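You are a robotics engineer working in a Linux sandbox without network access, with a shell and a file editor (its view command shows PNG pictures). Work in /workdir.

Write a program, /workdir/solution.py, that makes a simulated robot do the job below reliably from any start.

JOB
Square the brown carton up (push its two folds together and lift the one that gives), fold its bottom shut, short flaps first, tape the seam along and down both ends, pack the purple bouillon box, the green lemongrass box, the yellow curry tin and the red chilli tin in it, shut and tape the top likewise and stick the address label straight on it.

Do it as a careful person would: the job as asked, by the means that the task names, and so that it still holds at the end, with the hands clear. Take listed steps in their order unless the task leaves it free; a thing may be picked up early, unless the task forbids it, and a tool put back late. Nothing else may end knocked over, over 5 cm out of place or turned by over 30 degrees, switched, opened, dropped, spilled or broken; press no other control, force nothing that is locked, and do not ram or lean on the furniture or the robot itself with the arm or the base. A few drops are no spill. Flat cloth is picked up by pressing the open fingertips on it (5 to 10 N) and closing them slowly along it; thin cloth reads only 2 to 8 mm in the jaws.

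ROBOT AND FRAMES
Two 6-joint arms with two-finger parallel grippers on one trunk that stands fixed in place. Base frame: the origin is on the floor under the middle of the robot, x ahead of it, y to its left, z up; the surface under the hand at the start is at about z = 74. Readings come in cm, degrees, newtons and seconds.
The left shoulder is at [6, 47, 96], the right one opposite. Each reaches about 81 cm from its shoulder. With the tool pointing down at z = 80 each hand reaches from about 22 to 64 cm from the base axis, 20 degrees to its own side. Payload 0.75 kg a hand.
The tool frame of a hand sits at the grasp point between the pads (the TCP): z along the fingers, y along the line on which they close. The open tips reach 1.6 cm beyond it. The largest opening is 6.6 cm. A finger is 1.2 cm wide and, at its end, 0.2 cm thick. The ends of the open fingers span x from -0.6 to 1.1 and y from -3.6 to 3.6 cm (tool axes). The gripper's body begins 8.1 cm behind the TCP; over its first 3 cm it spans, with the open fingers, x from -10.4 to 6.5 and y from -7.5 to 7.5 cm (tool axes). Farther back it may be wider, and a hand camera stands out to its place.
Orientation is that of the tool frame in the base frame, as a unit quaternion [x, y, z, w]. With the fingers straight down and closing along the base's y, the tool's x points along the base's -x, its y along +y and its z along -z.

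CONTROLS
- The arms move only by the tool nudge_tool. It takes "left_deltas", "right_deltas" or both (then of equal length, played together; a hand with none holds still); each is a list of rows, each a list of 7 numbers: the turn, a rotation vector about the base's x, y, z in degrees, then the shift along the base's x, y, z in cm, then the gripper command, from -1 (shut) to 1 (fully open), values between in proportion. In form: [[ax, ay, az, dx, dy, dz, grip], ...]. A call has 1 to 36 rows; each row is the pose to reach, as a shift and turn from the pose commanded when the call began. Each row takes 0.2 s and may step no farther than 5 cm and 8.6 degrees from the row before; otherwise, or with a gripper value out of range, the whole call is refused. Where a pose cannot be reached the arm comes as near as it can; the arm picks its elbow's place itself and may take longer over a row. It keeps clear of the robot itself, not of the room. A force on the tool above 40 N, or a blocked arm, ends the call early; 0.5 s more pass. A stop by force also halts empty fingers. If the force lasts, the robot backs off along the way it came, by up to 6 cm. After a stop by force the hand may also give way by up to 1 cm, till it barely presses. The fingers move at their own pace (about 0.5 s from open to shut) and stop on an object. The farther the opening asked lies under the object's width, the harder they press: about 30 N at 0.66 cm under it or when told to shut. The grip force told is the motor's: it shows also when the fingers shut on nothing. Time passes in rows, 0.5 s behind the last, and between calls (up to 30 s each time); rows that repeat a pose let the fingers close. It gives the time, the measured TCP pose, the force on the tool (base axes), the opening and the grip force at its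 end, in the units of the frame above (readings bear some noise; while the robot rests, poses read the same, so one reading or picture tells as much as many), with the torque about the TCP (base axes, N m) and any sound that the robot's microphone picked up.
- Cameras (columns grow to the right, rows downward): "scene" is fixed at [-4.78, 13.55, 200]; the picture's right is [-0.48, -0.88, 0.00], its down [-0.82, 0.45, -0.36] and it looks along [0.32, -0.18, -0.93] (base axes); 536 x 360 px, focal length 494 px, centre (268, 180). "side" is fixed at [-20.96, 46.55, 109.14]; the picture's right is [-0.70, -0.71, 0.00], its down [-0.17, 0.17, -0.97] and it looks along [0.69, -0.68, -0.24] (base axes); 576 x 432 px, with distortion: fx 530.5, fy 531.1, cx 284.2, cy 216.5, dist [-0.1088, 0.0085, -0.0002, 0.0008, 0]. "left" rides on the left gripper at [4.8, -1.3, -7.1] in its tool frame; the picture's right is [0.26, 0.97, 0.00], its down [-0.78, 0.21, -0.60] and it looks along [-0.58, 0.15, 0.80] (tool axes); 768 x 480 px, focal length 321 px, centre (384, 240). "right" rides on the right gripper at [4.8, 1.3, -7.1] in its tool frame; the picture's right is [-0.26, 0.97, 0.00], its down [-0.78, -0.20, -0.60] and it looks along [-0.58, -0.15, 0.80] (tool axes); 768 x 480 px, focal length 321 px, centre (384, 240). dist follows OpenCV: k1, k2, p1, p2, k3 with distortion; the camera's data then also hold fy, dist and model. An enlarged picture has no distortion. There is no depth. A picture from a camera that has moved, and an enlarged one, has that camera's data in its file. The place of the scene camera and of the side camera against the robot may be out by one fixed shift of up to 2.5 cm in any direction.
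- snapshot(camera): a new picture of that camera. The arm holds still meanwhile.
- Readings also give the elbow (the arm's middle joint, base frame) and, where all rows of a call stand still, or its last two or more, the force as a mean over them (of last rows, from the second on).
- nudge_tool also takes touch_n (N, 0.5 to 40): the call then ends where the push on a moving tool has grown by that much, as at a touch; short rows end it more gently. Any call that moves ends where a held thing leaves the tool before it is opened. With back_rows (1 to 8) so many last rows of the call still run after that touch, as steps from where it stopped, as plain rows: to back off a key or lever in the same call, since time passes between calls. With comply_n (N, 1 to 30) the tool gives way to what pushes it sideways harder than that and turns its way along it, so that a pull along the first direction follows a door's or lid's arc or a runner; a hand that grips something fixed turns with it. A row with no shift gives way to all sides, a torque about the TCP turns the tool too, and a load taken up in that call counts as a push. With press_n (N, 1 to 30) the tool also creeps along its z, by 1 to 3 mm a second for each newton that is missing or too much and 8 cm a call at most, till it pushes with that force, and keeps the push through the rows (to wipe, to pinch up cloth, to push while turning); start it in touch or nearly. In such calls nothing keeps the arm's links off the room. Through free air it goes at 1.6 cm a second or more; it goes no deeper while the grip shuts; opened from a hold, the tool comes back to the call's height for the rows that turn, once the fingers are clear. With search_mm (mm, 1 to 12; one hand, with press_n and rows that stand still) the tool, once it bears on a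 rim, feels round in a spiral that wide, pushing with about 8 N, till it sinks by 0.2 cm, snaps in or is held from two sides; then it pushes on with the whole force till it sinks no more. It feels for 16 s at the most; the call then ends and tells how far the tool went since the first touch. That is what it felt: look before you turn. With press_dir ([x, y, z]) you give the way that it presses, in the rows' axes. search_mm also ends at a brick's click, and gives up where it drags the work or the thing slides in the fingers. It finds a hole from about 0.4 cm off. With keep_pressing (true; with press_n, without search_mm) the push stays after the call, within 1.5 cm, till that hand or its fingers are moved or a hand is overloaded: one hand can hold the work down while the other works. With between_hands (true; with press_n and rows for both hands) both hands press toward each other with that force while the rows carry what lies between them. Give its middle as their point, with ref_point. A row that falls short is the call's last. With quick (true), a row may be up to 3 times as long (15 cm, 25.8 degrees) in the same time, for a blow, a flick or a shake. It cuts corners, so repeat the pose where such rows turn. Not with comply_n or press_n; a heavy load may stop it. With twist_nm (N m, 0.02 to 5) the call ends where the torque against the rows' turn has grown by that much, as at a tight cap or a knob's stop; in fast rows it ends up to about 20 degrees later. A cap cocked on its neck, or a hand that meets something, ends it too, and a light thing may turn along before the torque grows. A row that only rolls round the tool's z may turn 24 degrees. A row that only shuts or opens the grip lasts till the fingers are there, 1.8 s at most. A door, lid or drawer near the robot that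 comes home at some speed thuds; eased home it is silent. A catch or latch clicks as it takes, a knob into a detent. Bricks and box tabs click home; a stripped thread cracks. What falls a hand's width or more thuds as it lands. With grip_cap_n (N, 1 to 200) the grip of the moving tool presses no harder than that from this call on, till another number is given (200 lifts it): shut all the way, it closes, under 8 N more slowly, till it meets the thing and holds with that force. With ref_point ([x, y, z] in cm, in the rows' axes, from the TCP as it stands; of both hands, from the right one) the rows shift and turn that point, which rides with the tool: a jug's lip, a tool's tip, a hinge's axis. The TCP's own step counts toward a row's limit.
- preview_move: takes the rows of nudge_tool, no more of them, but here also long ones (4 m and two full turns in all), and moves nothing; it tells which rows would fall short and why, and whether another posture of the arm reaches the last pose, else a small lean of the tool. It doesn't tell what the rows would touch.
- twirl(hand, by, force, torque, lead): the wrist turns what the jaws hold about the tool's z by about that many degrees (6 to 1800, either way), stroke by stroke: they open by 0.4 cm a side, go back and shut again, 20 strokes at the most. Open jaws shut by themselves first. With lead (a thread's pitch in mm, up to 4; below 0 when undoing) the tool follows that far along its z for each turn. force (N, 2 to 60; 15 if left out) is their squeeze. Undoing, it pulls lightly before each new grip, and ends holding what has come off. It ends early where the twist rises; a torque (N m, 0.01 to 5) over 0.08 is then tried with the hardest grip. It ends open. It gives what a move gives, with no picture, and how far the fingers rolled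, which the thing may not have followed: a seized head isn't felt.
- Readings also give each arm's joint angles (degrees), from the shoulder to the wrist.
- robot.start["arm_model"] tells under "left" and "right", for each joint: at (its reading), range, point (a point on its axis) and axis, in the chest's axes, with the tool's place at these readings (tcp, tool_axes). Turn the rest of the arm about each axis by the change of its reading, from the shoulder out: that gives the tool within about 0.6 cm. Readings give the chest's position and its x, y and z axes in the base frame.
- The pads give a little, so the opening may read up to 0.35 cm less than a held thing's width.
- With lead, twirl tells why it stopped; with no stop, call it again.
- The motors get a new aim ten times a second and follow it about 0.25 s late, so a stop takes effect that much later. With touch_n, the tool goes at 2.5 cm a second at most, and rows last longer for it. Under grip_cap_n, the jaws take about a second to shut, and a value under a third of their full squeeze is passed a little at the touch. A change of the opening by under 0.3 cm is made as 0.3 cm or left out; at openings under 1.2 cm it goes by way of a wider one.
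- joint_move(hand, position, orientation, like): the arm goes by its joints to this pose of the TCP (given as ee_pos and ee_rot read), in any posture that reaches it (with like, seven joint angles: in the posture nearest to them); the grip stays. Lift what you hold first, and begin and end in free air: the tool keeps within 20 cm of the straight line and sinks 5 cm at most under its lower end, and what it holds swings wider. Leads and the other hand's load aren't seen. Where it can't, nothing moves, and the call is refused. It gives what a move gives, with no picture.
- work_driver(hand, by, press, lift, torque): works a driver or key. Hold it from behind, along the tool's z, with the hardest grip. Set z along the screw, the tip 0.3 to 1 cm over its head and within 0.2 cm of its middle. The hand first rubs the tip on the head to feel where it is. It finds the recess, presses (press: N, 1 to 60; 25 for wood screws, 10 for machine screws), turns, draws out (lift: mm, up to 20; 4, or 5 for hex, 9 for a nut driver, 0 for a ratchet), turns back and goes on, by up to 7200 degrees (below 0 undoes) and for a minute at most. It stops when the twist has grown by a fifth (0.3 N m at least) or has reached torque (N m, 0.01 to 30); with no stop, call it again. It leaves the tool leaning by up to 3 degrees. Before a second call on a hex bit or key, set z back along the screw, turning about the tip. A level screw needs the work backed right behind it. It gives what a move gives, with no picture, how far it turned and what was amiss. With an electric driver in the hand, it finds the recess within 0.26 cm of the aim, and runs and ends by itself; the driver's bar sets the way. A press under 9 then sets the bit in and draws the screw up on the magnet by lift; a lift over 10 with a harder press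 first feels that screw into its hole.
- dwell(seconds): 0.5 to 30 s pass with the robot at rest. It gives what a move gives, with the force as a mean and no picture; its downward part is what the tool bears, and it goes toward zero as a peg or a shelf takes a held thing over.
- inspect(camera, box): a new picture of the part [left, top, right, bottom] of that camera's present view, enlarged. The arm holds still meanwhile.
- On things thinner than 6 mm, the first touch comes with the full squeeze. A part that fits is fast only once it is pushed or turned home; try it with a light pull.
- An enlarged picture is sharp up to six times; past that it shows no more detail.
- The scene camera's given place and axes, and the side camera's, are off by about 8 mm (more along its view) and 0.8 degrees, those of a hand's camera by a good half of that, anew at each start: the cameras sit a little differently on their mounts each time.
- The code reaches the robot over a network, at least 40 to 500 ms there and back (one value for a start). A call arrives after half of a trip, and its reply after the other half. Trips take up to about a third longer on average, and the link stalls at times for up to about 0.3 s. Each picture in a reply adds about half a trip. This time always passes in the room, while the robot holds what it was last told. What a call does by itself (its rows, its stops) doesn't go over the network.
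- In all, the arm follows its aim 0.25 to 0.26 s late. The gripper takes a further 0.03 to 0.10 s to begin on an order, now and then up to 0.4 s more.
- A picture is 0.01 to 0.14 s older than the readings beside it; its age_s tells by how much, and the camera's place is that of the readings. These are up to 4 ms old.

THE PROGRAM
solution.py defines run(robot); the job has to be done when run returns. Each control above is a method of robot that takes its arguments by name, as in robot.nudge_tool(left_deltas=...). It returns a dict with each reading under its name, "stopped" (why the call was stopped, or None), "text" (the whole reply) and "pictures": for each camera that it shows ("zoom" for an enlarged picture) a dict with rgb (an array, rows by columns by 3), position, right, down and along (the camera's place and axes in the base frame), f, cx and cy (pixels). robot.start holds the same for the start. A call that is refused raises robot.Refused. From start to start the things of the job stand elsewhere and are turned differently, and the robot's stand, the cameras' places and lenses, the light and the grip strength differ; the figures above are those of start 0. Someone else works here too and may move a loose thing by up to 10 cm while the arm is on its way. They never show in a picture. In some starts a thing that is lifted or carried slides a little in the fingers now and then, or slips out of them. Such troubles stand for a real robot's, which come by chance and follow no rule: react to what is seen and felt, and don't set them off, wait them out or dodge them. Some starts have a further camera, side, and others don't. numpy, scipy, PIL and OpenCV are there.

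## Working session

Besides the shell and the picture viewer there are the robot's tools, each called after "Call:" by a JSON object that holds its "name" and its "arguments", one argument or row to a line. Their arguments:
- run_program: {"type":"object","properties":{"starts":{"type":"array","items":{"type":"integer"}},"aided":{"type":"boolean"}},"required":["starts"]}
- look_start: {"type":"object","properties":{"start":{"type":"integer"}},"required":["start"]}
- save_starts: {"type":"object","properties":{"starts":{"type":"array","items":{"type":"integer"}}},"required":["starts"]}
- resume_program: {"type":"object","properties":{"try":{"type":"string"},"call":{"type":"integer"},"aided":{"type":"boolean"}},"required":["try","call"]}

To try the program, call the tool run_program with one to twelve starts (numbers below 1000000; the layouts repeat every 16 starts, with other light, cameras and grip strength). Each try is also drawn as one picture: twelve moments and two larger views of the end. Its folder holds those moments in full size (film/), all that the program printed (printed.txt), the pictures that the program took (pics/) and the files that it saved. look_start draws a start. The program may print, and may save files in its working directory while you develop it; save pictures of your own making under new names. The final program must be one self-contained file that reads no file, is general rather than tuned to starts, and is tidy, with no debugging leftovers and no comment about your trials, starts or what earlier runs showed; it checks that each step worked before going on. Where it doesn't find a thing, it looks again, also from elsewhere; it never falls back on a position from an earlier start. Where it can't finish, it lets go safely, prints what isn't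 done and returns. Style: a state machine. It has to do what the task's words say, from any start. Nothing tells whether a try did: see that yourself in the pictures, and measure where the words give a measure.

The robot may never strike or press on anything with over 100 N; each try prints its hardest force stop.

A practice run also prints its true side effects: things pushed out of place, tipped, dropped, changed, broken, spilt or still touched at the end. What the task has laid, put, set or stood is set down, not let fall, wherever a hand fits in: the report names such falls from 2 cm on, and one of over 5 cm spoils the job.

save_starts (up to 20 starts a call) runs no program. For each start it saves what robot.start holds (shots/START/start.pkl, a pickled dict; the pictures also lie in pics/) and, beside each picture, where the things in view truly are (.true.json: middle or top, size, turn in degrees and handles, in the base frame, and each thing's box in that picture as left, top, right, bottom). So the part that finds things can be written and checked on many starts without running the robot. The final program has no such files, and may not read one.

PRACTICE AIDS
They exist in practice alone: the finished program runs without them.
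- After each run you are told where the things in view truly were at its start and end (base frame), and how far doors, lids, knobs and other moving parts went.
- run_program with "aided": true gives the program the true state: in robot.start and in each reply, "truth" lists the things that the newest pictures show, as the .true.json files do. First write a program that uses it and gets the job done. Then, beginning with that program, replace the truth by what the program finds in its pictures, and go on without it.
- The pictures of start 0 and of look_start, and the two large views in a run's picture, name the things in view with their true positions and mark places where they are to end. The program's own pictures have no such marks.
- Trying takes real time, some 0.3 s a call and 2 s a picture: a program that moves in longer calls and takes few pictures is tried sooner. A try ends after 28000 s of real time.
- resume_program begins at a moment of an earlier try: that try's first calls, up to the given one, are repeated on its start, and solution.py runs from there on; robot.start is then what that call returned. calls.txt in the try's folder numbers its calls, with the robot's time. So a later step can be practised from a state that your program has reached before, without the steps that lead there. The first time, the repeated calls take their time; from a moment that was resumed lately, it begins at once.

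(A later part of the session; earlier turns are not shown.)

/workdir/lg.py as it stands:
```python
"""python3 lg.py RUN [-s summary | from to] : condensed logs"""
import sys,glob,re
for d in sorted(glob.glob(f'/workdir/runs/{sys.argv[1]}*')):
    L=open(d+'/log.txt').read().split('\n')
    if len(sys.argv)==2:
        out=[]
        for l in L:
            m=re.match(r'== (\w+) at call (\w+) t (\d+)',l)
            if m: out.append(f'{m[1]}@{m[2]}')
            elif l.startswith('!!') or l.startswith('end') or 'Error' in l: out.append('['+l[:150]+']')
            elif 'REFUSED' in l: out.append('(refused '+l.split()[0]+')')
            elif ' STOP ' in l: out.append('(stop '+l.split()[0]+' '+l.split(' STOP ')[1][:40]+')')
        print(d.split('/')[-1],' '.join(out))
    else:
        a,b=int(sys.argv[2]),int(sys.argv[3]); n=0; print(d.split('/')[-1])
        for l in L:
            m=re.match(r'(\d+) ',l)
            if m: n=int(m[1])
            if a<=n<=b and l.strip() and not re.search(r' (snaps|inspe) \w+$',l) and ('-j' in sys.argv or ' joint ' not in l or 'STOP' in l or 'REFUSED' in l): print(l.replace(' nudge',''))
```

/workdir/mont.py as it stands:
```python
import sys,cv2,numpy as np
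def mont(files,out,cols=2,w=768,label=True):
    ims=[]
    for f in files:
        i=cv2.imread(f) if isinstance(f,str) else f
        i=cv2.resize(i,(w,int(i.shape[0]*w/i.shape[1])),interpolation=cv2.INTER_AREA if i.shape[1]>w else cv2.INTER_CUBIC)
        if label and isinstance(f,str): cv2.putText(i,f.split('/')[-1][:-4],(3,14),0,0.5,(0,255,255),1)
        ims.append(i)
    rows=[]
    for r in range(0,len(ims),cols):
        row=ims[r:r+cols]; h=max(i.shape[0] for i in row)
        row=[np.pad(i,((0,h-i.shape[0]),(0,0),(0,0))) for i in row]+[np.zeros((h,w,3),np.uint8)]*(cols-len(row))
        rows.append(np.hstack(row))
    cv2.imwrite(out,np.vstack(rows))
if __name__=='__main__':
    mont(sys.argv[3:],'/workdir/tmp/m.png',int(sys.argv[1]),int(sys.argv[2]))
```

```bash
cd /workdir; python3 lg.py 090_start17 581 740 | cut -c1-200 | grep -v "^      truth" | head -150
```

```text
090_start17
    fit 582_001 card share 0.94 n 194 x[40.6 -14.5 -47.2 92.5 -27.3 0.4 -22.9 0.3 90. 90. 90. 89.8] sd 0.09
583 749s pinch_flap:1456<short_flaps:1485 R1 tip[38.4 -13.7 97.7] lag[-0.1 0 -0 ] a0 F[-4 -1 -1] w5.06
    fit 587_002 card share 0.95 n 318 x[40.6 -14.5 -47.3 92.3 -26.7 -0.5 -23.6 -0.2 90. 90. 90. 89.8] sd 0.06
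588 754s pinch_flap:1459<short_flaps:1485 R5 tip[48.2 -22.8 89.2] lag[-0 0 0.1] a1 F[0 1 4] w5.06
589 755s pinch_flap:1460<short_flaps:1485 R2 tip[48.1 -22.8 88.9] lag[0.1 0.1 0.3] a1 F[8 5 6] w0.23
590 758s short_flaps:1487 R11 tip[45.2 -20.1 87.4] lag[0 0.3 0.1] a1 F[-2 -4 1] w0.25
591 759s short_flaps:1488 R6 tip[46.7 -21.7 88.8] lag[0.1 0.3 0.2] a0 F[1 1 -1] w0.23
592 760s short_flaps:1489 R1 tip[46.8 -21.7 89.2] lag[0.1 0.3 -0.2] a0 F[1 1 -3] w6.55
593 762s short_flaps:1490 R3 tip[47.6 -22.4 93.8] lag[-0.1 0.4 -0.1] a0 F[0 0 -4] w6.55
    fit 595_003 card share 0.90 n 358 x[40.6 -14.6 -47.7 92.3 -27.9 19.9 -22.2 -0.1 90. 90. 90. 89.8] sd 0.07
596 764s short_flaps:1493 L1 tip[32.9 69 104.7] lag[0 0.1 -0 ] a0 F[1 -1 -3] w6.60 R1 tip[47.5 -22.4 93.9] lag[-0 0.3 -0.2] a0 F[0 1 -3] w6.55
    fit 603_004 card share 0.82 n 463 x[40.7 -14.6 -47.7 92.5 -28.3 20.3 -21.9 0.3 90. 90. 90. 89.8] sd 0.04
604 774s short_flaps:1505 L6 tip[32 -3.2 80.8] lag[0 0.1 0 ] a0 F[-3 7 3] w6.58 R6 tip[51.5 -24.2 88.6] lag[0.1 0 -0 ] a1 F[2 -1 3] w6.55
605 779s short_flaps:1515 R25 tip[48.6 -21.4 79.9] lag[-0 0.2 -0.6] a0 F[-7 -2 5] w2.23
    fit 607_005 card share 0.92 n 324 x[40.6 -14.8 -47.9 92.4 -26.5 149.4 -23.7 0.7 90. 90. 90. 89.8] sd 0.07
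608 781s short_flaps:1512 L5 tip[30.8 -1.9 87.8] lag[-0.1 -0 -0.4] a1 F[2 -3 -5] w6.60
609 788s short_flaps:1515 L28 tip[34.9 -6.4 80 ] lag[-0.2 0.3 -0.7] a1 F[5 -14 -1] w2.44
610 791s short_flaps:1518 L15 tip[36 -7.1 90.2] lag[-0 -0.2 0 ] a0 F[1 -3 -3] w6.55 R15 tip[47.5 -20.2 90.4] lag[-0 0.3 -0.2] a0 F[2 0 -5] w6.60
611 793s short_flaps:1521 L4 tip[31 -2.4 93.5] lag[0.1 0.1 -0.3] a0 F[4 -11 -0] w6.55 R4 tip[49.4 -25.2 92.3] lag[-0 0.4 -0.1] a1 F[1 0 -4] w6.60
    fit 614_006 card share 0.90 n 480 x[40.7 -15.2 -47.4 92.2 -26.8 86.8 -23.3 87.6 90. 90. 90. 89.7] sd 0.05
== long_flaps at call 611 t 793 cpu 3
615 795s long_flaps:1544 L1 tip[31 -2.2 93.4] lag[0.1 -0.1 -0.2] a0 F[3 -11 -0] w4.97 R1 tip[49.5 -25.1 92.5] lag[-0.1 0.3 -0.3] a1 F[0 -0 -4] w6.60
    fit 624_007 card share 0.85 n 485 x[40.7 -15.1 -47.5 92.4 -27.2 85.1 -23.2 87.6 90. 90. 90. 89.7] sd 0.03
625 808s long_flaps:1550 L6 tip[44.4 -4.5 89 ] lag[-0.1 -0.1 0.1] a1 F[-4 6 2] w4.97 R6 tip[31.1 -26.5 87.3] lag[-0 0 -0.2] a0 F[-3 -3 -0] w6.60
626 809s long_flaps:1551 L2 tip[44.4 -4.5 89.1] lag[-0.1 -0.1 0.1] a1 F[-4 3 3] w0.23
627 810s long_flaps:1554 L2 tip[44.4 -4.6 89.1] lag[-0.1 -0.1 0.1] a1 F[-3 4 2] w0.23
628 816s long_flaps:1555 R24 tip[38.8 -19.7 83.4] lag[-0.6 -0.3 -0.8] a1 F[3 1 8] w6.60
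    fit 630_008 card share 0.47 n 201 x[42. -14.5 -46. 92.3 90. 83.8 19.1 87.6 89.9 90. 90. 89.7] sd 0.04
631 820s long_flaps:1558 L17 tip[40.2 -8.6 87 ] lag[-1.6 -1.2 0.2] a2 F[-0 12 4] w0.25 R17 tip[38.6 -19.9 83.1] lag[-0.4 -0 -0.4] a1 F[1 -0 7] w6.60
632 824s long_flaps:1560 L15 tip[37.5 -12.5 84.9] lag[-0.4 1.2 -3.5] a4 F[0 -2 19] w4.46
633 825s long_flaps:1561 R5 tip[35.8 -21.9 93 ] lag[0.1 -0.1 -0.4] a1 F[1 0 -5] w6.60
    fit 636_009 card share 0.69 n 342 x[41.2 -15.5 -42.1 92.6 98.6 86.3 97. 90.4 90. 90. 90. 89.7] sd 0.04
    fit 637_010 card share 0.74 n 483 x[41.2 -15.5 -41.8 92.2 98.4 85.4 97. 90.4 90. 90. 90. 89.7] sd 0.03
== fetch_gun at call 634 t 828 cpu 6
    fit 639_011 red share 0.85 n 116 x[47.1 -54.4 -1.8] sd 0.05 | tin [41.1, 11.7, 75.8] 141.0 t0
640 830s fetch_gun:1591 R1 tip[32.2 -69.3 104.1] lag[0 0 -0.2] a0 F[5 -4 2] w6.60
    fit 642_012 red share 0.96 n 89 x[47.2 -54.3 -1.5] sd 0.10 | tin [41.1, 11.7, 75.8] 141.0 t0 | gun [47.5, -54.3, 76.9] -1.0 t0
643 836s fetch_gun:1594 R7 tip[41.6 -55.9 75.4] lag[-0 -0 -0] a0 F[1 -0 2] w6.60
644 837s fetch_gun:1595 R2 tip[41.6 -55.9 75.4] lag[-0 -0 0] a0 F[-0 -0 4] w2.16
645 845s fetch_gun:1600 R36 tip[46.8 -48.2 111.6] lag[-0 -0.1 0.4] a1 F[-7 0 -8] w2.16
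646 849s fetch_gun:1600 R19 tip[55.4 -30.8 104.8] lag[0.3 0 1 ] a2 F[1 -1 -1] w2.16
647 851s fetch_gun:1603 R6 tip[59 -29.8 104.5] lag[0.2 0.2 1 ] a1 F[-10 -1 -7] w2.16
    fit 649_013 tape share 0.59 n 129 x[0.3 -0.6 0.5 -1.8 -2.3 -0. ] sd 0.14 roll [59.9 -32.1 95.4] roller [54.5 -27.2 85.8] | gun [59.4, -31.3, 99.4] 128.0 t91
650 853s fetch_gun:1603 R4 tip[58.7 -29.5 105 ] lag[0 0 1] a1 F[9 1 -4] w2.16
    fit 652_014 tape share 0.62 n 135 x[0.1 -0.2 -0.1 -2.3 -0.9 -1.7] sd 0.13 roll [59.5 -32.1 96. ] roller [54. -27.6 86.3] | gun [58.9, -31.3, 100.0] 153.0 t89
== tape at call 650 t 853 cpu 7
653 855s tape:1650 L3 tip[37.7 -12.8 84.9] lag[-0.5 1.5 -4.7] a5 F[-2 3 23] w4.46
654 857s roll:1628<tape:1651 R10 tip[61.9 -32.7 95.9] lag[0.2 0.3 1 ] a1 F[-12 1 -4] w2.16 M[-1 -32 -16]
655 858s roll:1628<tape:1652 R3 tip[60.6 -31.5 94.2] lag[0.4 0.2 1.4] a2 F[14 -1 -5] w2.16 M[-12 -12 20]
656 860s roll:1628<tape:1652 R7 tip[59.5 -30.4 95.1] lag[-1 2.9 1 ] a5 F[15 -4 -7] w2.42 M[16 -155 -17] | heard: rip, snap, rip
    felt 8.540927979079369 push 8.5 lag [-2.6  1.5  1. ]
657 862s roll:1628<tape:1653 R6 tip[59.6 -30.3 97.6] lag[-1 2.8 1.3] a5 F[8 -5 -10] w2.42 M[27 -130 -15] | heard: snap, rip
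658 869s roll:1628<tape:1654 R31 tip[50 -21.7 106.7] lag[0.3 -0 0.8] a1 F[9 4 -1] w2.16 M[-14 24 4] | heard: rip
659 874s roll:1628<tape:1655 R22 tip[43.8 -16.1 105.2] lag[-0.2 0.3 -1 ] a1 F[5 3 6] w2.16 M[-36 9 0] | heard: rip, rip, rip
660 877s tape:1658 L13 tip[38.3 -4 91.3] lag[-0.1 -0.1 -0.2] a0 F[3 -9 -3] w6.58
663 883s tape:1661 L12 tip[42.6 -7.4 81.7] lag[0.1 0.8 -2.8] a3 F[-10 13 21] w6.60
664 889s roll:1628<tape:1662 R27 tip[34.3 -7.8 106.5] lag[0.2 0.2 0.6] a1 F[2 4 -6] w2.16 M[-18 15 -10] | heard: rip, rip, rip
665 893s roll:1628<tape:1663 R14 tip[20.9 4 96.3] lag[0.1 0.4 1.2] a1 F[2 -10 -3] w2.16 M[-10 50 8]
666 896s roll:1628<tape:1664 R11 tip[20.7 4.4 96.4] lag[0.3 0 0.9] a1 F[1 -10 -3] w2.25 M[11 40 22] | heard: rip
667 897s roll:1628<tape:1665 R3 tip[20.7 4.2 95 ] lag[0.3 0.2 0.8] a1 F[-1 2 -2] w2.25 M[2 27 -20]
668 899s roll:1628<tape:1665 R7 tip[22.5 3.3 94.7] lag[2.6 -0.8 0.8] a4 F[-6 14 -6] w2.35 M[-4 98 -18] | heard: rip
    felt 5.489636684814861 push 8.5 lag [2.5 1.1 0.8]
669 900s roll:1628<tape:1665 R2 tip[22.6 3.2 94.8] lag[2.9 -0.9 0.8] a5 F[-7 15 -7] w2.37 M[-3 107 -20]
    felt 6.17103278769569 push 9.5 lag [2.8 1.2 0.8]
670 901s roll:1628<tape:1665 R2 tip[22.7 3.3 94.7] lag[3.2 -1.1 0.8] a5 F[-6 11 -4] w2.39 M[-10 119 7]
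    felt 7.117307465610669 push 10.5 lag [3.1 1.3 0.8]
671 903s roll:1628<tape:1666 R6 tip[22.8 3.3 92.3] lag[3.5 -1.3 0.4] a5 F[-8 4 2] w2.42 M[2 105 -20] | heard: rip, snap, rip
672 905s roll:1628<tape:1668 R9 tip[26.6 -0.1 95.4] lag[0.8 -0.2 0.7] a2 F[-1 11 -7] w2.42 M[18 27 -13] | heard: snap
673 908s roll:1628<tape:1671 R9 tip[22.7 2.7 102.5] lag[0.2 0.1 1 ] a2 F[0 -7 -5] w2.37 M[4 40 4]
674 909s tape:1672 L6 tip[46.1 -2.7 88.8] lag[0 -0.1 0.3] a0 F[2 -2 -5] w6.58
== return_gun at call 674 t 909 cpu 7
677 920s lay_gun:1685<return_gun:1696 R36 tip[46.4 -49 111.9] lag[0 0 0.5] a0 F[11 -0 3] w2.16
678 926s lay_gun:1685<return_gun:1696 R26 tip[45.6 -55.8 98.1] lag[-0 -0.2 0.3] a1 F[0 -1 -1] w2.16
679 931s lay_gun:1686<return_gun:1696 R21 tip[41.5 -55.9 75.5] lag[0.1 0 0.1] a0 F[-5 1 1] w2.16
680 932s lay_gun:1688<return_gun:1696 R2 tip[41.6 -55.9 75.5] lag[-0.1 -0 0.1] a0 F[-4 2 1] w6.60
681 934s lay_gun:1689<return_gun:1696 R5 tip[41.5 -55.9 86.6] lag[0.1 -0 -0 ] a0 F[0 -1 -5] w6.60
    fit 684_015 red share 0.89 n 121 x[47.6 -54.4 -1.9] sd 0.05 | tin [41.1, 11.7, 75.8] 141.0 t0 | gun [48.0, -54.3, 76.9] -2.0 t0
== check_tape at call 682 t 937 cpu 7
    fit 685_016 card share 0.86 n 241 x[41.5 -15.6 -41.5 92.2 98.4 84.2 95.9 90.4 90. 90. 90. 89.7] sd 0.03
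    coverage 1.0
687 938s check_tape:1707 L1 tip[32.8 69 104.8] lag[0.2 0.1 0 ] a0 F[2 2 -2] w6.58 R1 tip[32.3 -69.4 104.4] lag[0 -0 0] a0 F[2 -1 -2] w6.60 M[-4 -23 2]
    coverage 1.0
    coverage 1.0
== stick_label at call 695 t 950 cpu 8
    fit 696_017 card share 0.90 n 257 x[41.5 -15.6 -41.5 92.2 98.4 83.6 94.5 90.4 90. 90. 90. 89.7] sd 0.03
    fit 698_018 paper share 1.00 n 92 x[57.5 9.2 4.8] sd 0.05 | label [57.8, 9.5, 81.5] -85.0 t0
699 952s stick_label:1867 L1 tip[32.8 69.1 105.1] lag[0.2 0 -0.2] a0 F[3 3 0] w3.47
    fit 702_019 paper share 0.90 n 65 x[57.4 9.3 6.1] sd 0.11 | label [57.8, 9.5, 81.5] -85.0 t0 | feeder [60.4, 9.7, 77.7] -85.0 t0
703 957s stick_label:1870 L3 tip[49.4 8.7 81.4] lag[-0.1 -0.3 0.1] a0 F[-4 6 4] w3.47
704 958s stick_label:1871 L2 tip[49.1 8 81.4] lag[0.1 0.2 0.1] a0 F[-3 6 3] w3.47
705 960s stick_label:1872 L5 tip[52.9 8.7 81.5] lag[0.1 -0.1 0 ] a1 F[-5 6 3] w3.47
706 961s stick_label:1873 L2 tip[53.1 8.5 82.2] lag[-0.1 0.2 -0.6] a1 F[-9 7 10] w0.12
707 966s stick_label:1874 L23 tip[43.7 7.6 96.7] lag[0.1 0.3 -0.2] a1 F[0 -0 -3] w0.02
708 968s stick_label:1878 R1 tip[32.3 -69.2 104.3] lag[0.1 -0.1 0 ] a0 F[4 -2 0] w0.00
712 stick_label:1881 joint_move REFUSED it found no way there; nothing moved
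    fit 720_020 card share 0.66 n 249 x[41.6 -15.6 -41.8 91.5 98.4 83.5 93.6 90.4 89.9 90. 90. 89.7] sd 0.04
721 986s stick_label:1883 L2 tip[41.6 -11.7 95.6] lag[-0.1 0.1 0.1] a0 F[-1 0 3] w0.02
722 990s stick_label:1884 L16 tip[40.1 -10.7 85.6] lag[0.1 0.3 -0.3] a1 F[2 -2 2] w0.02
723 994s stick_label:1886 R21 tip[43.3 -13.3 84.7] lag[0.1 0 -0.6] a0 F[-3 -4 15] w0.00
724 996s stick_label:1887 L2 tip[40.2 -10.5 85.5] lag[-0 0.2 -0.1] a0 F[1 1 1] w0.85
725 998s stick_label:1888 L9 tip[37.4 -8.3 86.2] lag[0.1 0.3 -0.3] a1 F[4 -8 -5] w0.85
726 999s stick_label:1889 L4 tip[32.8 -4.4 91.4] lag[0.2 0.4 -0.7] a1 F[3 -6 -4] w0.85
727 1002s stick_label:1891 R8 tip[41.5 -11.6 84.7] lag[0 -0.1 -0.6] a0 F[-4 -5 14] w0.00
728 1004s stick_label:1891 R7 tip[40.1 -10.2 84.7] lag[-0 -0.1 -0.6] a0 F[0 -2 14] w0.00
729 1005s stick_label:1892 R4 tip[39.8 -10.4 91.9] lag[0.2 0.1 0.2] a0 F[1 1 -4] w0.00
== check_label at call 732 t 1011 cpu 10
    fit 733_021 card share 0.91 n 244 x[41.6 -15. -42.9 92.2 98.4 83.1 93.9 90.4 89.9 90. 90. 89.7] sd 0.03
    fit 734_022 paper share 1.00 n 94 x[44. -13.1 -42.7] sd 0.05 | label [44.5, -12.7, 84.5] -133.0 t0
!! The carton is packed, taped and labelled.
end t 1011 cpu 10
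```

View /workdir/runs/090_start17/film.png

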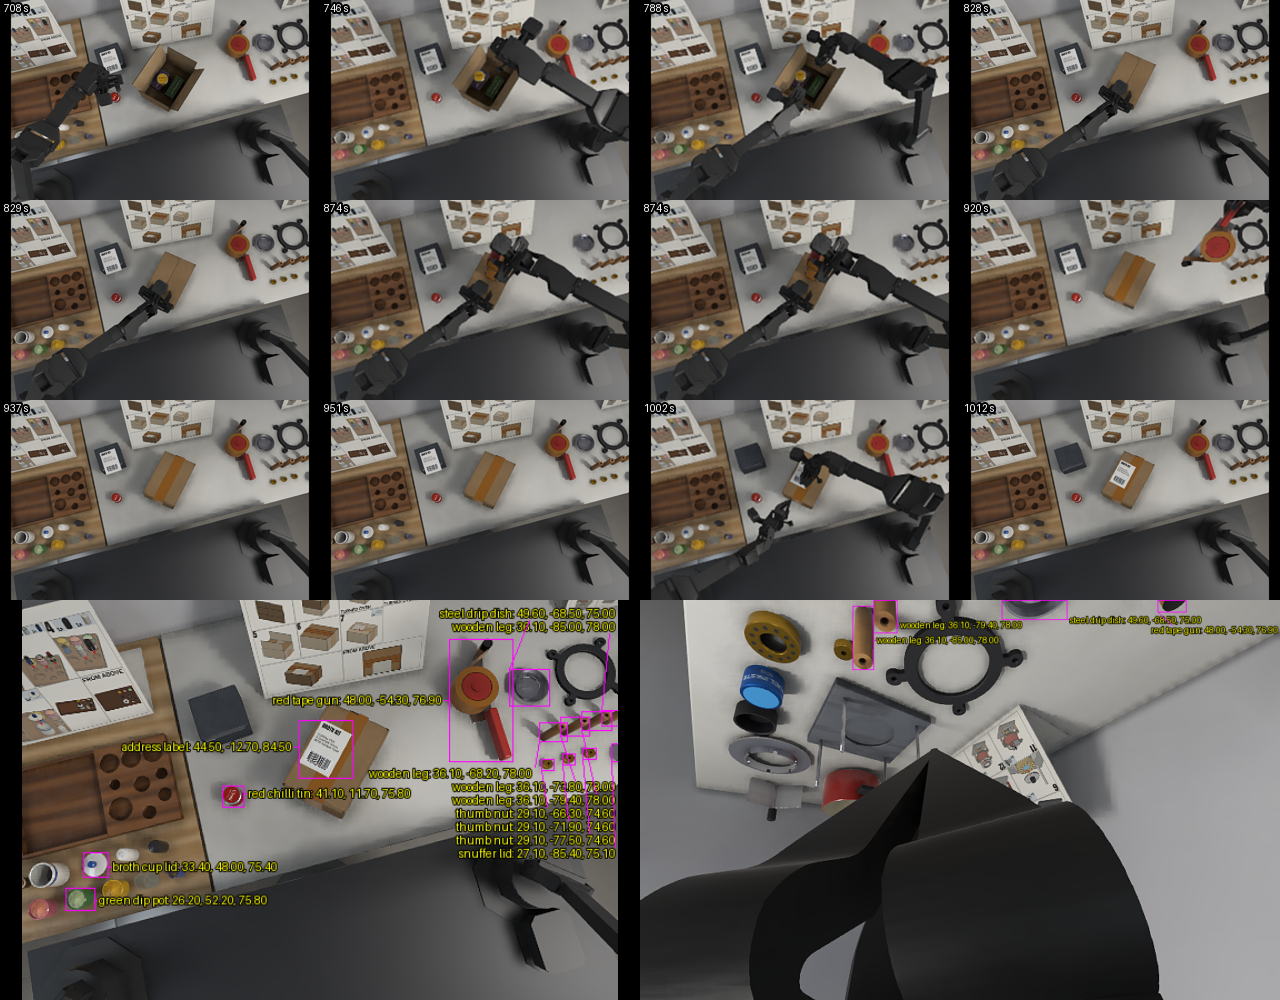

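```bash
cd /workdir && python3 lg.py 087_start17 245 300 | grep -E "roll:|felt" | cut -c1-170 | head -20; ls runs/090_start17 | grep -E "cov|f73"; python3 mont.py 3 520 runs/090_start17/f*cov.jpg
```

```text
248 329s roll:1627<tape:1650 R10 tip[62.1 -32.2 103.2] lag[-0.1 0.4 0.9] a1 F[-15 1 -7] w2.16 M[6 -25 -18]
250 331s roll:1627<tape:1651 R3 tip[60.8 -31.2 101.5] lag[-0 0.3 1.5] a2 F[18 -0 -2] w2.16 M[-15 -7 12]
252 333s roll:1627<tape:1651 R7 tip[59.6 -30.6 102.1] lag[-1.4 3.5 1.5] a5 F[22 -5 -3] w2.32 M[-20 -169 -4] | heard: rip
    felt 9.873832380321401 push 8.5 lag [-3.3  1.8  1.5]
254 335s roll:1627<tape:1652 R7 tip[59.6 -30.5 105.9] lag[-1.3 3.4 1.2] a5 F[-7 -6 -8] w2.32 M[5 -141 -13] | heard: rip
256 342s roll:1627<tape:1653 R30 tip[49.7 -21.5 113.8] lag[0 -0 0.9] a2 F[11 4 1] w2.19 M[-6 23 5] | heard: rip
258 347s roll:1627<tape:1654 R22 tip[43 -16.3 112.7] lag[-0.1 0.5 -1.1] a2 F[5 2 9] w2.16 M[-35 6 3] | heard: rip, rip
266 363s roll:1627<tape:1661 R27 tip[33.5 -8 113.8] lag[0 0.1 0.6] a1 F[-3 -6 -9] w2.16 M[24 9 2] | heard: rip, rip, rip
268 367s roll:1627<tape:1662 R14 tip[19.6 3.5 104 ] lag[0.1 0.3 0.7] a1 F[-0 1 -1] w2.16 M[-11 39 -21]
270 370s roll:1627<tape:1663 R11 tip[19.6 3.7 103.4] lag[0.1 0.1 0.7] a1 F[2 -9 -5] w2.23 M[17 40 23] | heard: rip
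272 371s roll:1627<tape:1664 R3 tip[19.5 3.6 102.1] lag[0.1 0.2 0.6] a1 F[0 -0 0] w2.23 M[4 25 -10]
274 374s roll:1627<tape:1664 R7 tip[21 2.7 101.7] lag[2.8 -0.8 1.1] a4 F[-8 14 -5] w2.32 M[-28 122 -40] | heard: rip
    felt 7.688280219563954 push 8.5 lag [2.6 1.2 1.1]
276 375s roll:1627<tape:1664 R2 tip[21.1 2.7 101.8] lag[3 -0.9 1.4] a5 F[-8 15 -6] w2.35 M[-22 149 -16]
    felt 9.76135438277235 push 9.5 lag [2.9 1.2 1.4]
278 377s roll:1627<tape:1665 R6 tip[21.3 2.8 100.2] lag[2.9 -1 0.4] a5 F[-7 7 2] w2.37 M[-7 105 -18] | heard: rip
280 379s roll:1627<tape:1667 R9 tip[25 -0.4 102.7] lag[0.7 -0.2 0.8] a2 F[-1 12 -4] w2.35 M[21 34 -10] | heard: snap
282 381s roll:1627<tape:1670 R8 tip[21.4 2.1 110 ] lag[0.2 0 0.9] a2 F[1 -9 -7] w2.35 M[8 47 13]
f686_cov.jpg
f690_cov.jpg
f694_cov.jpg
f733_021_0.jpg
f734_022_0.jpg
```

View /workdir/tmp/m.png

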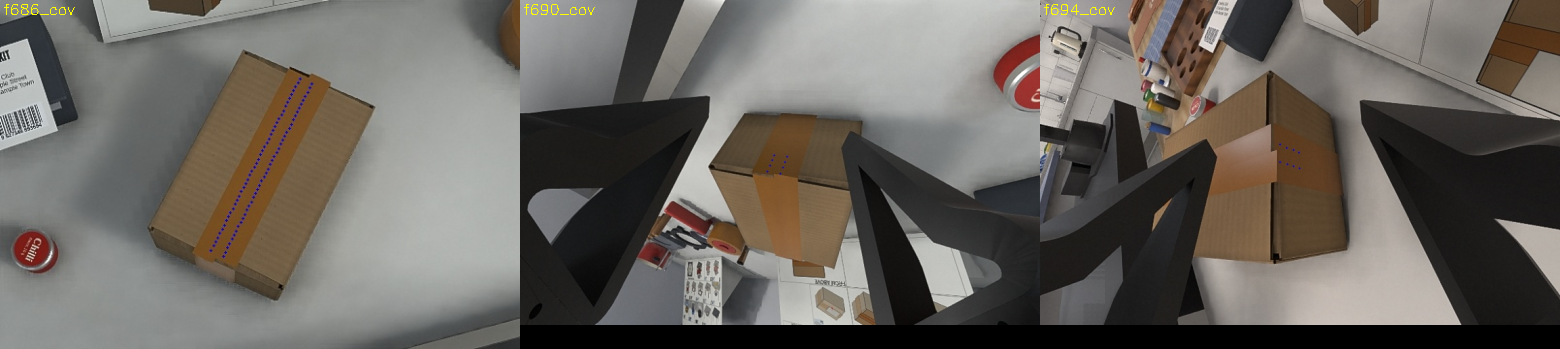

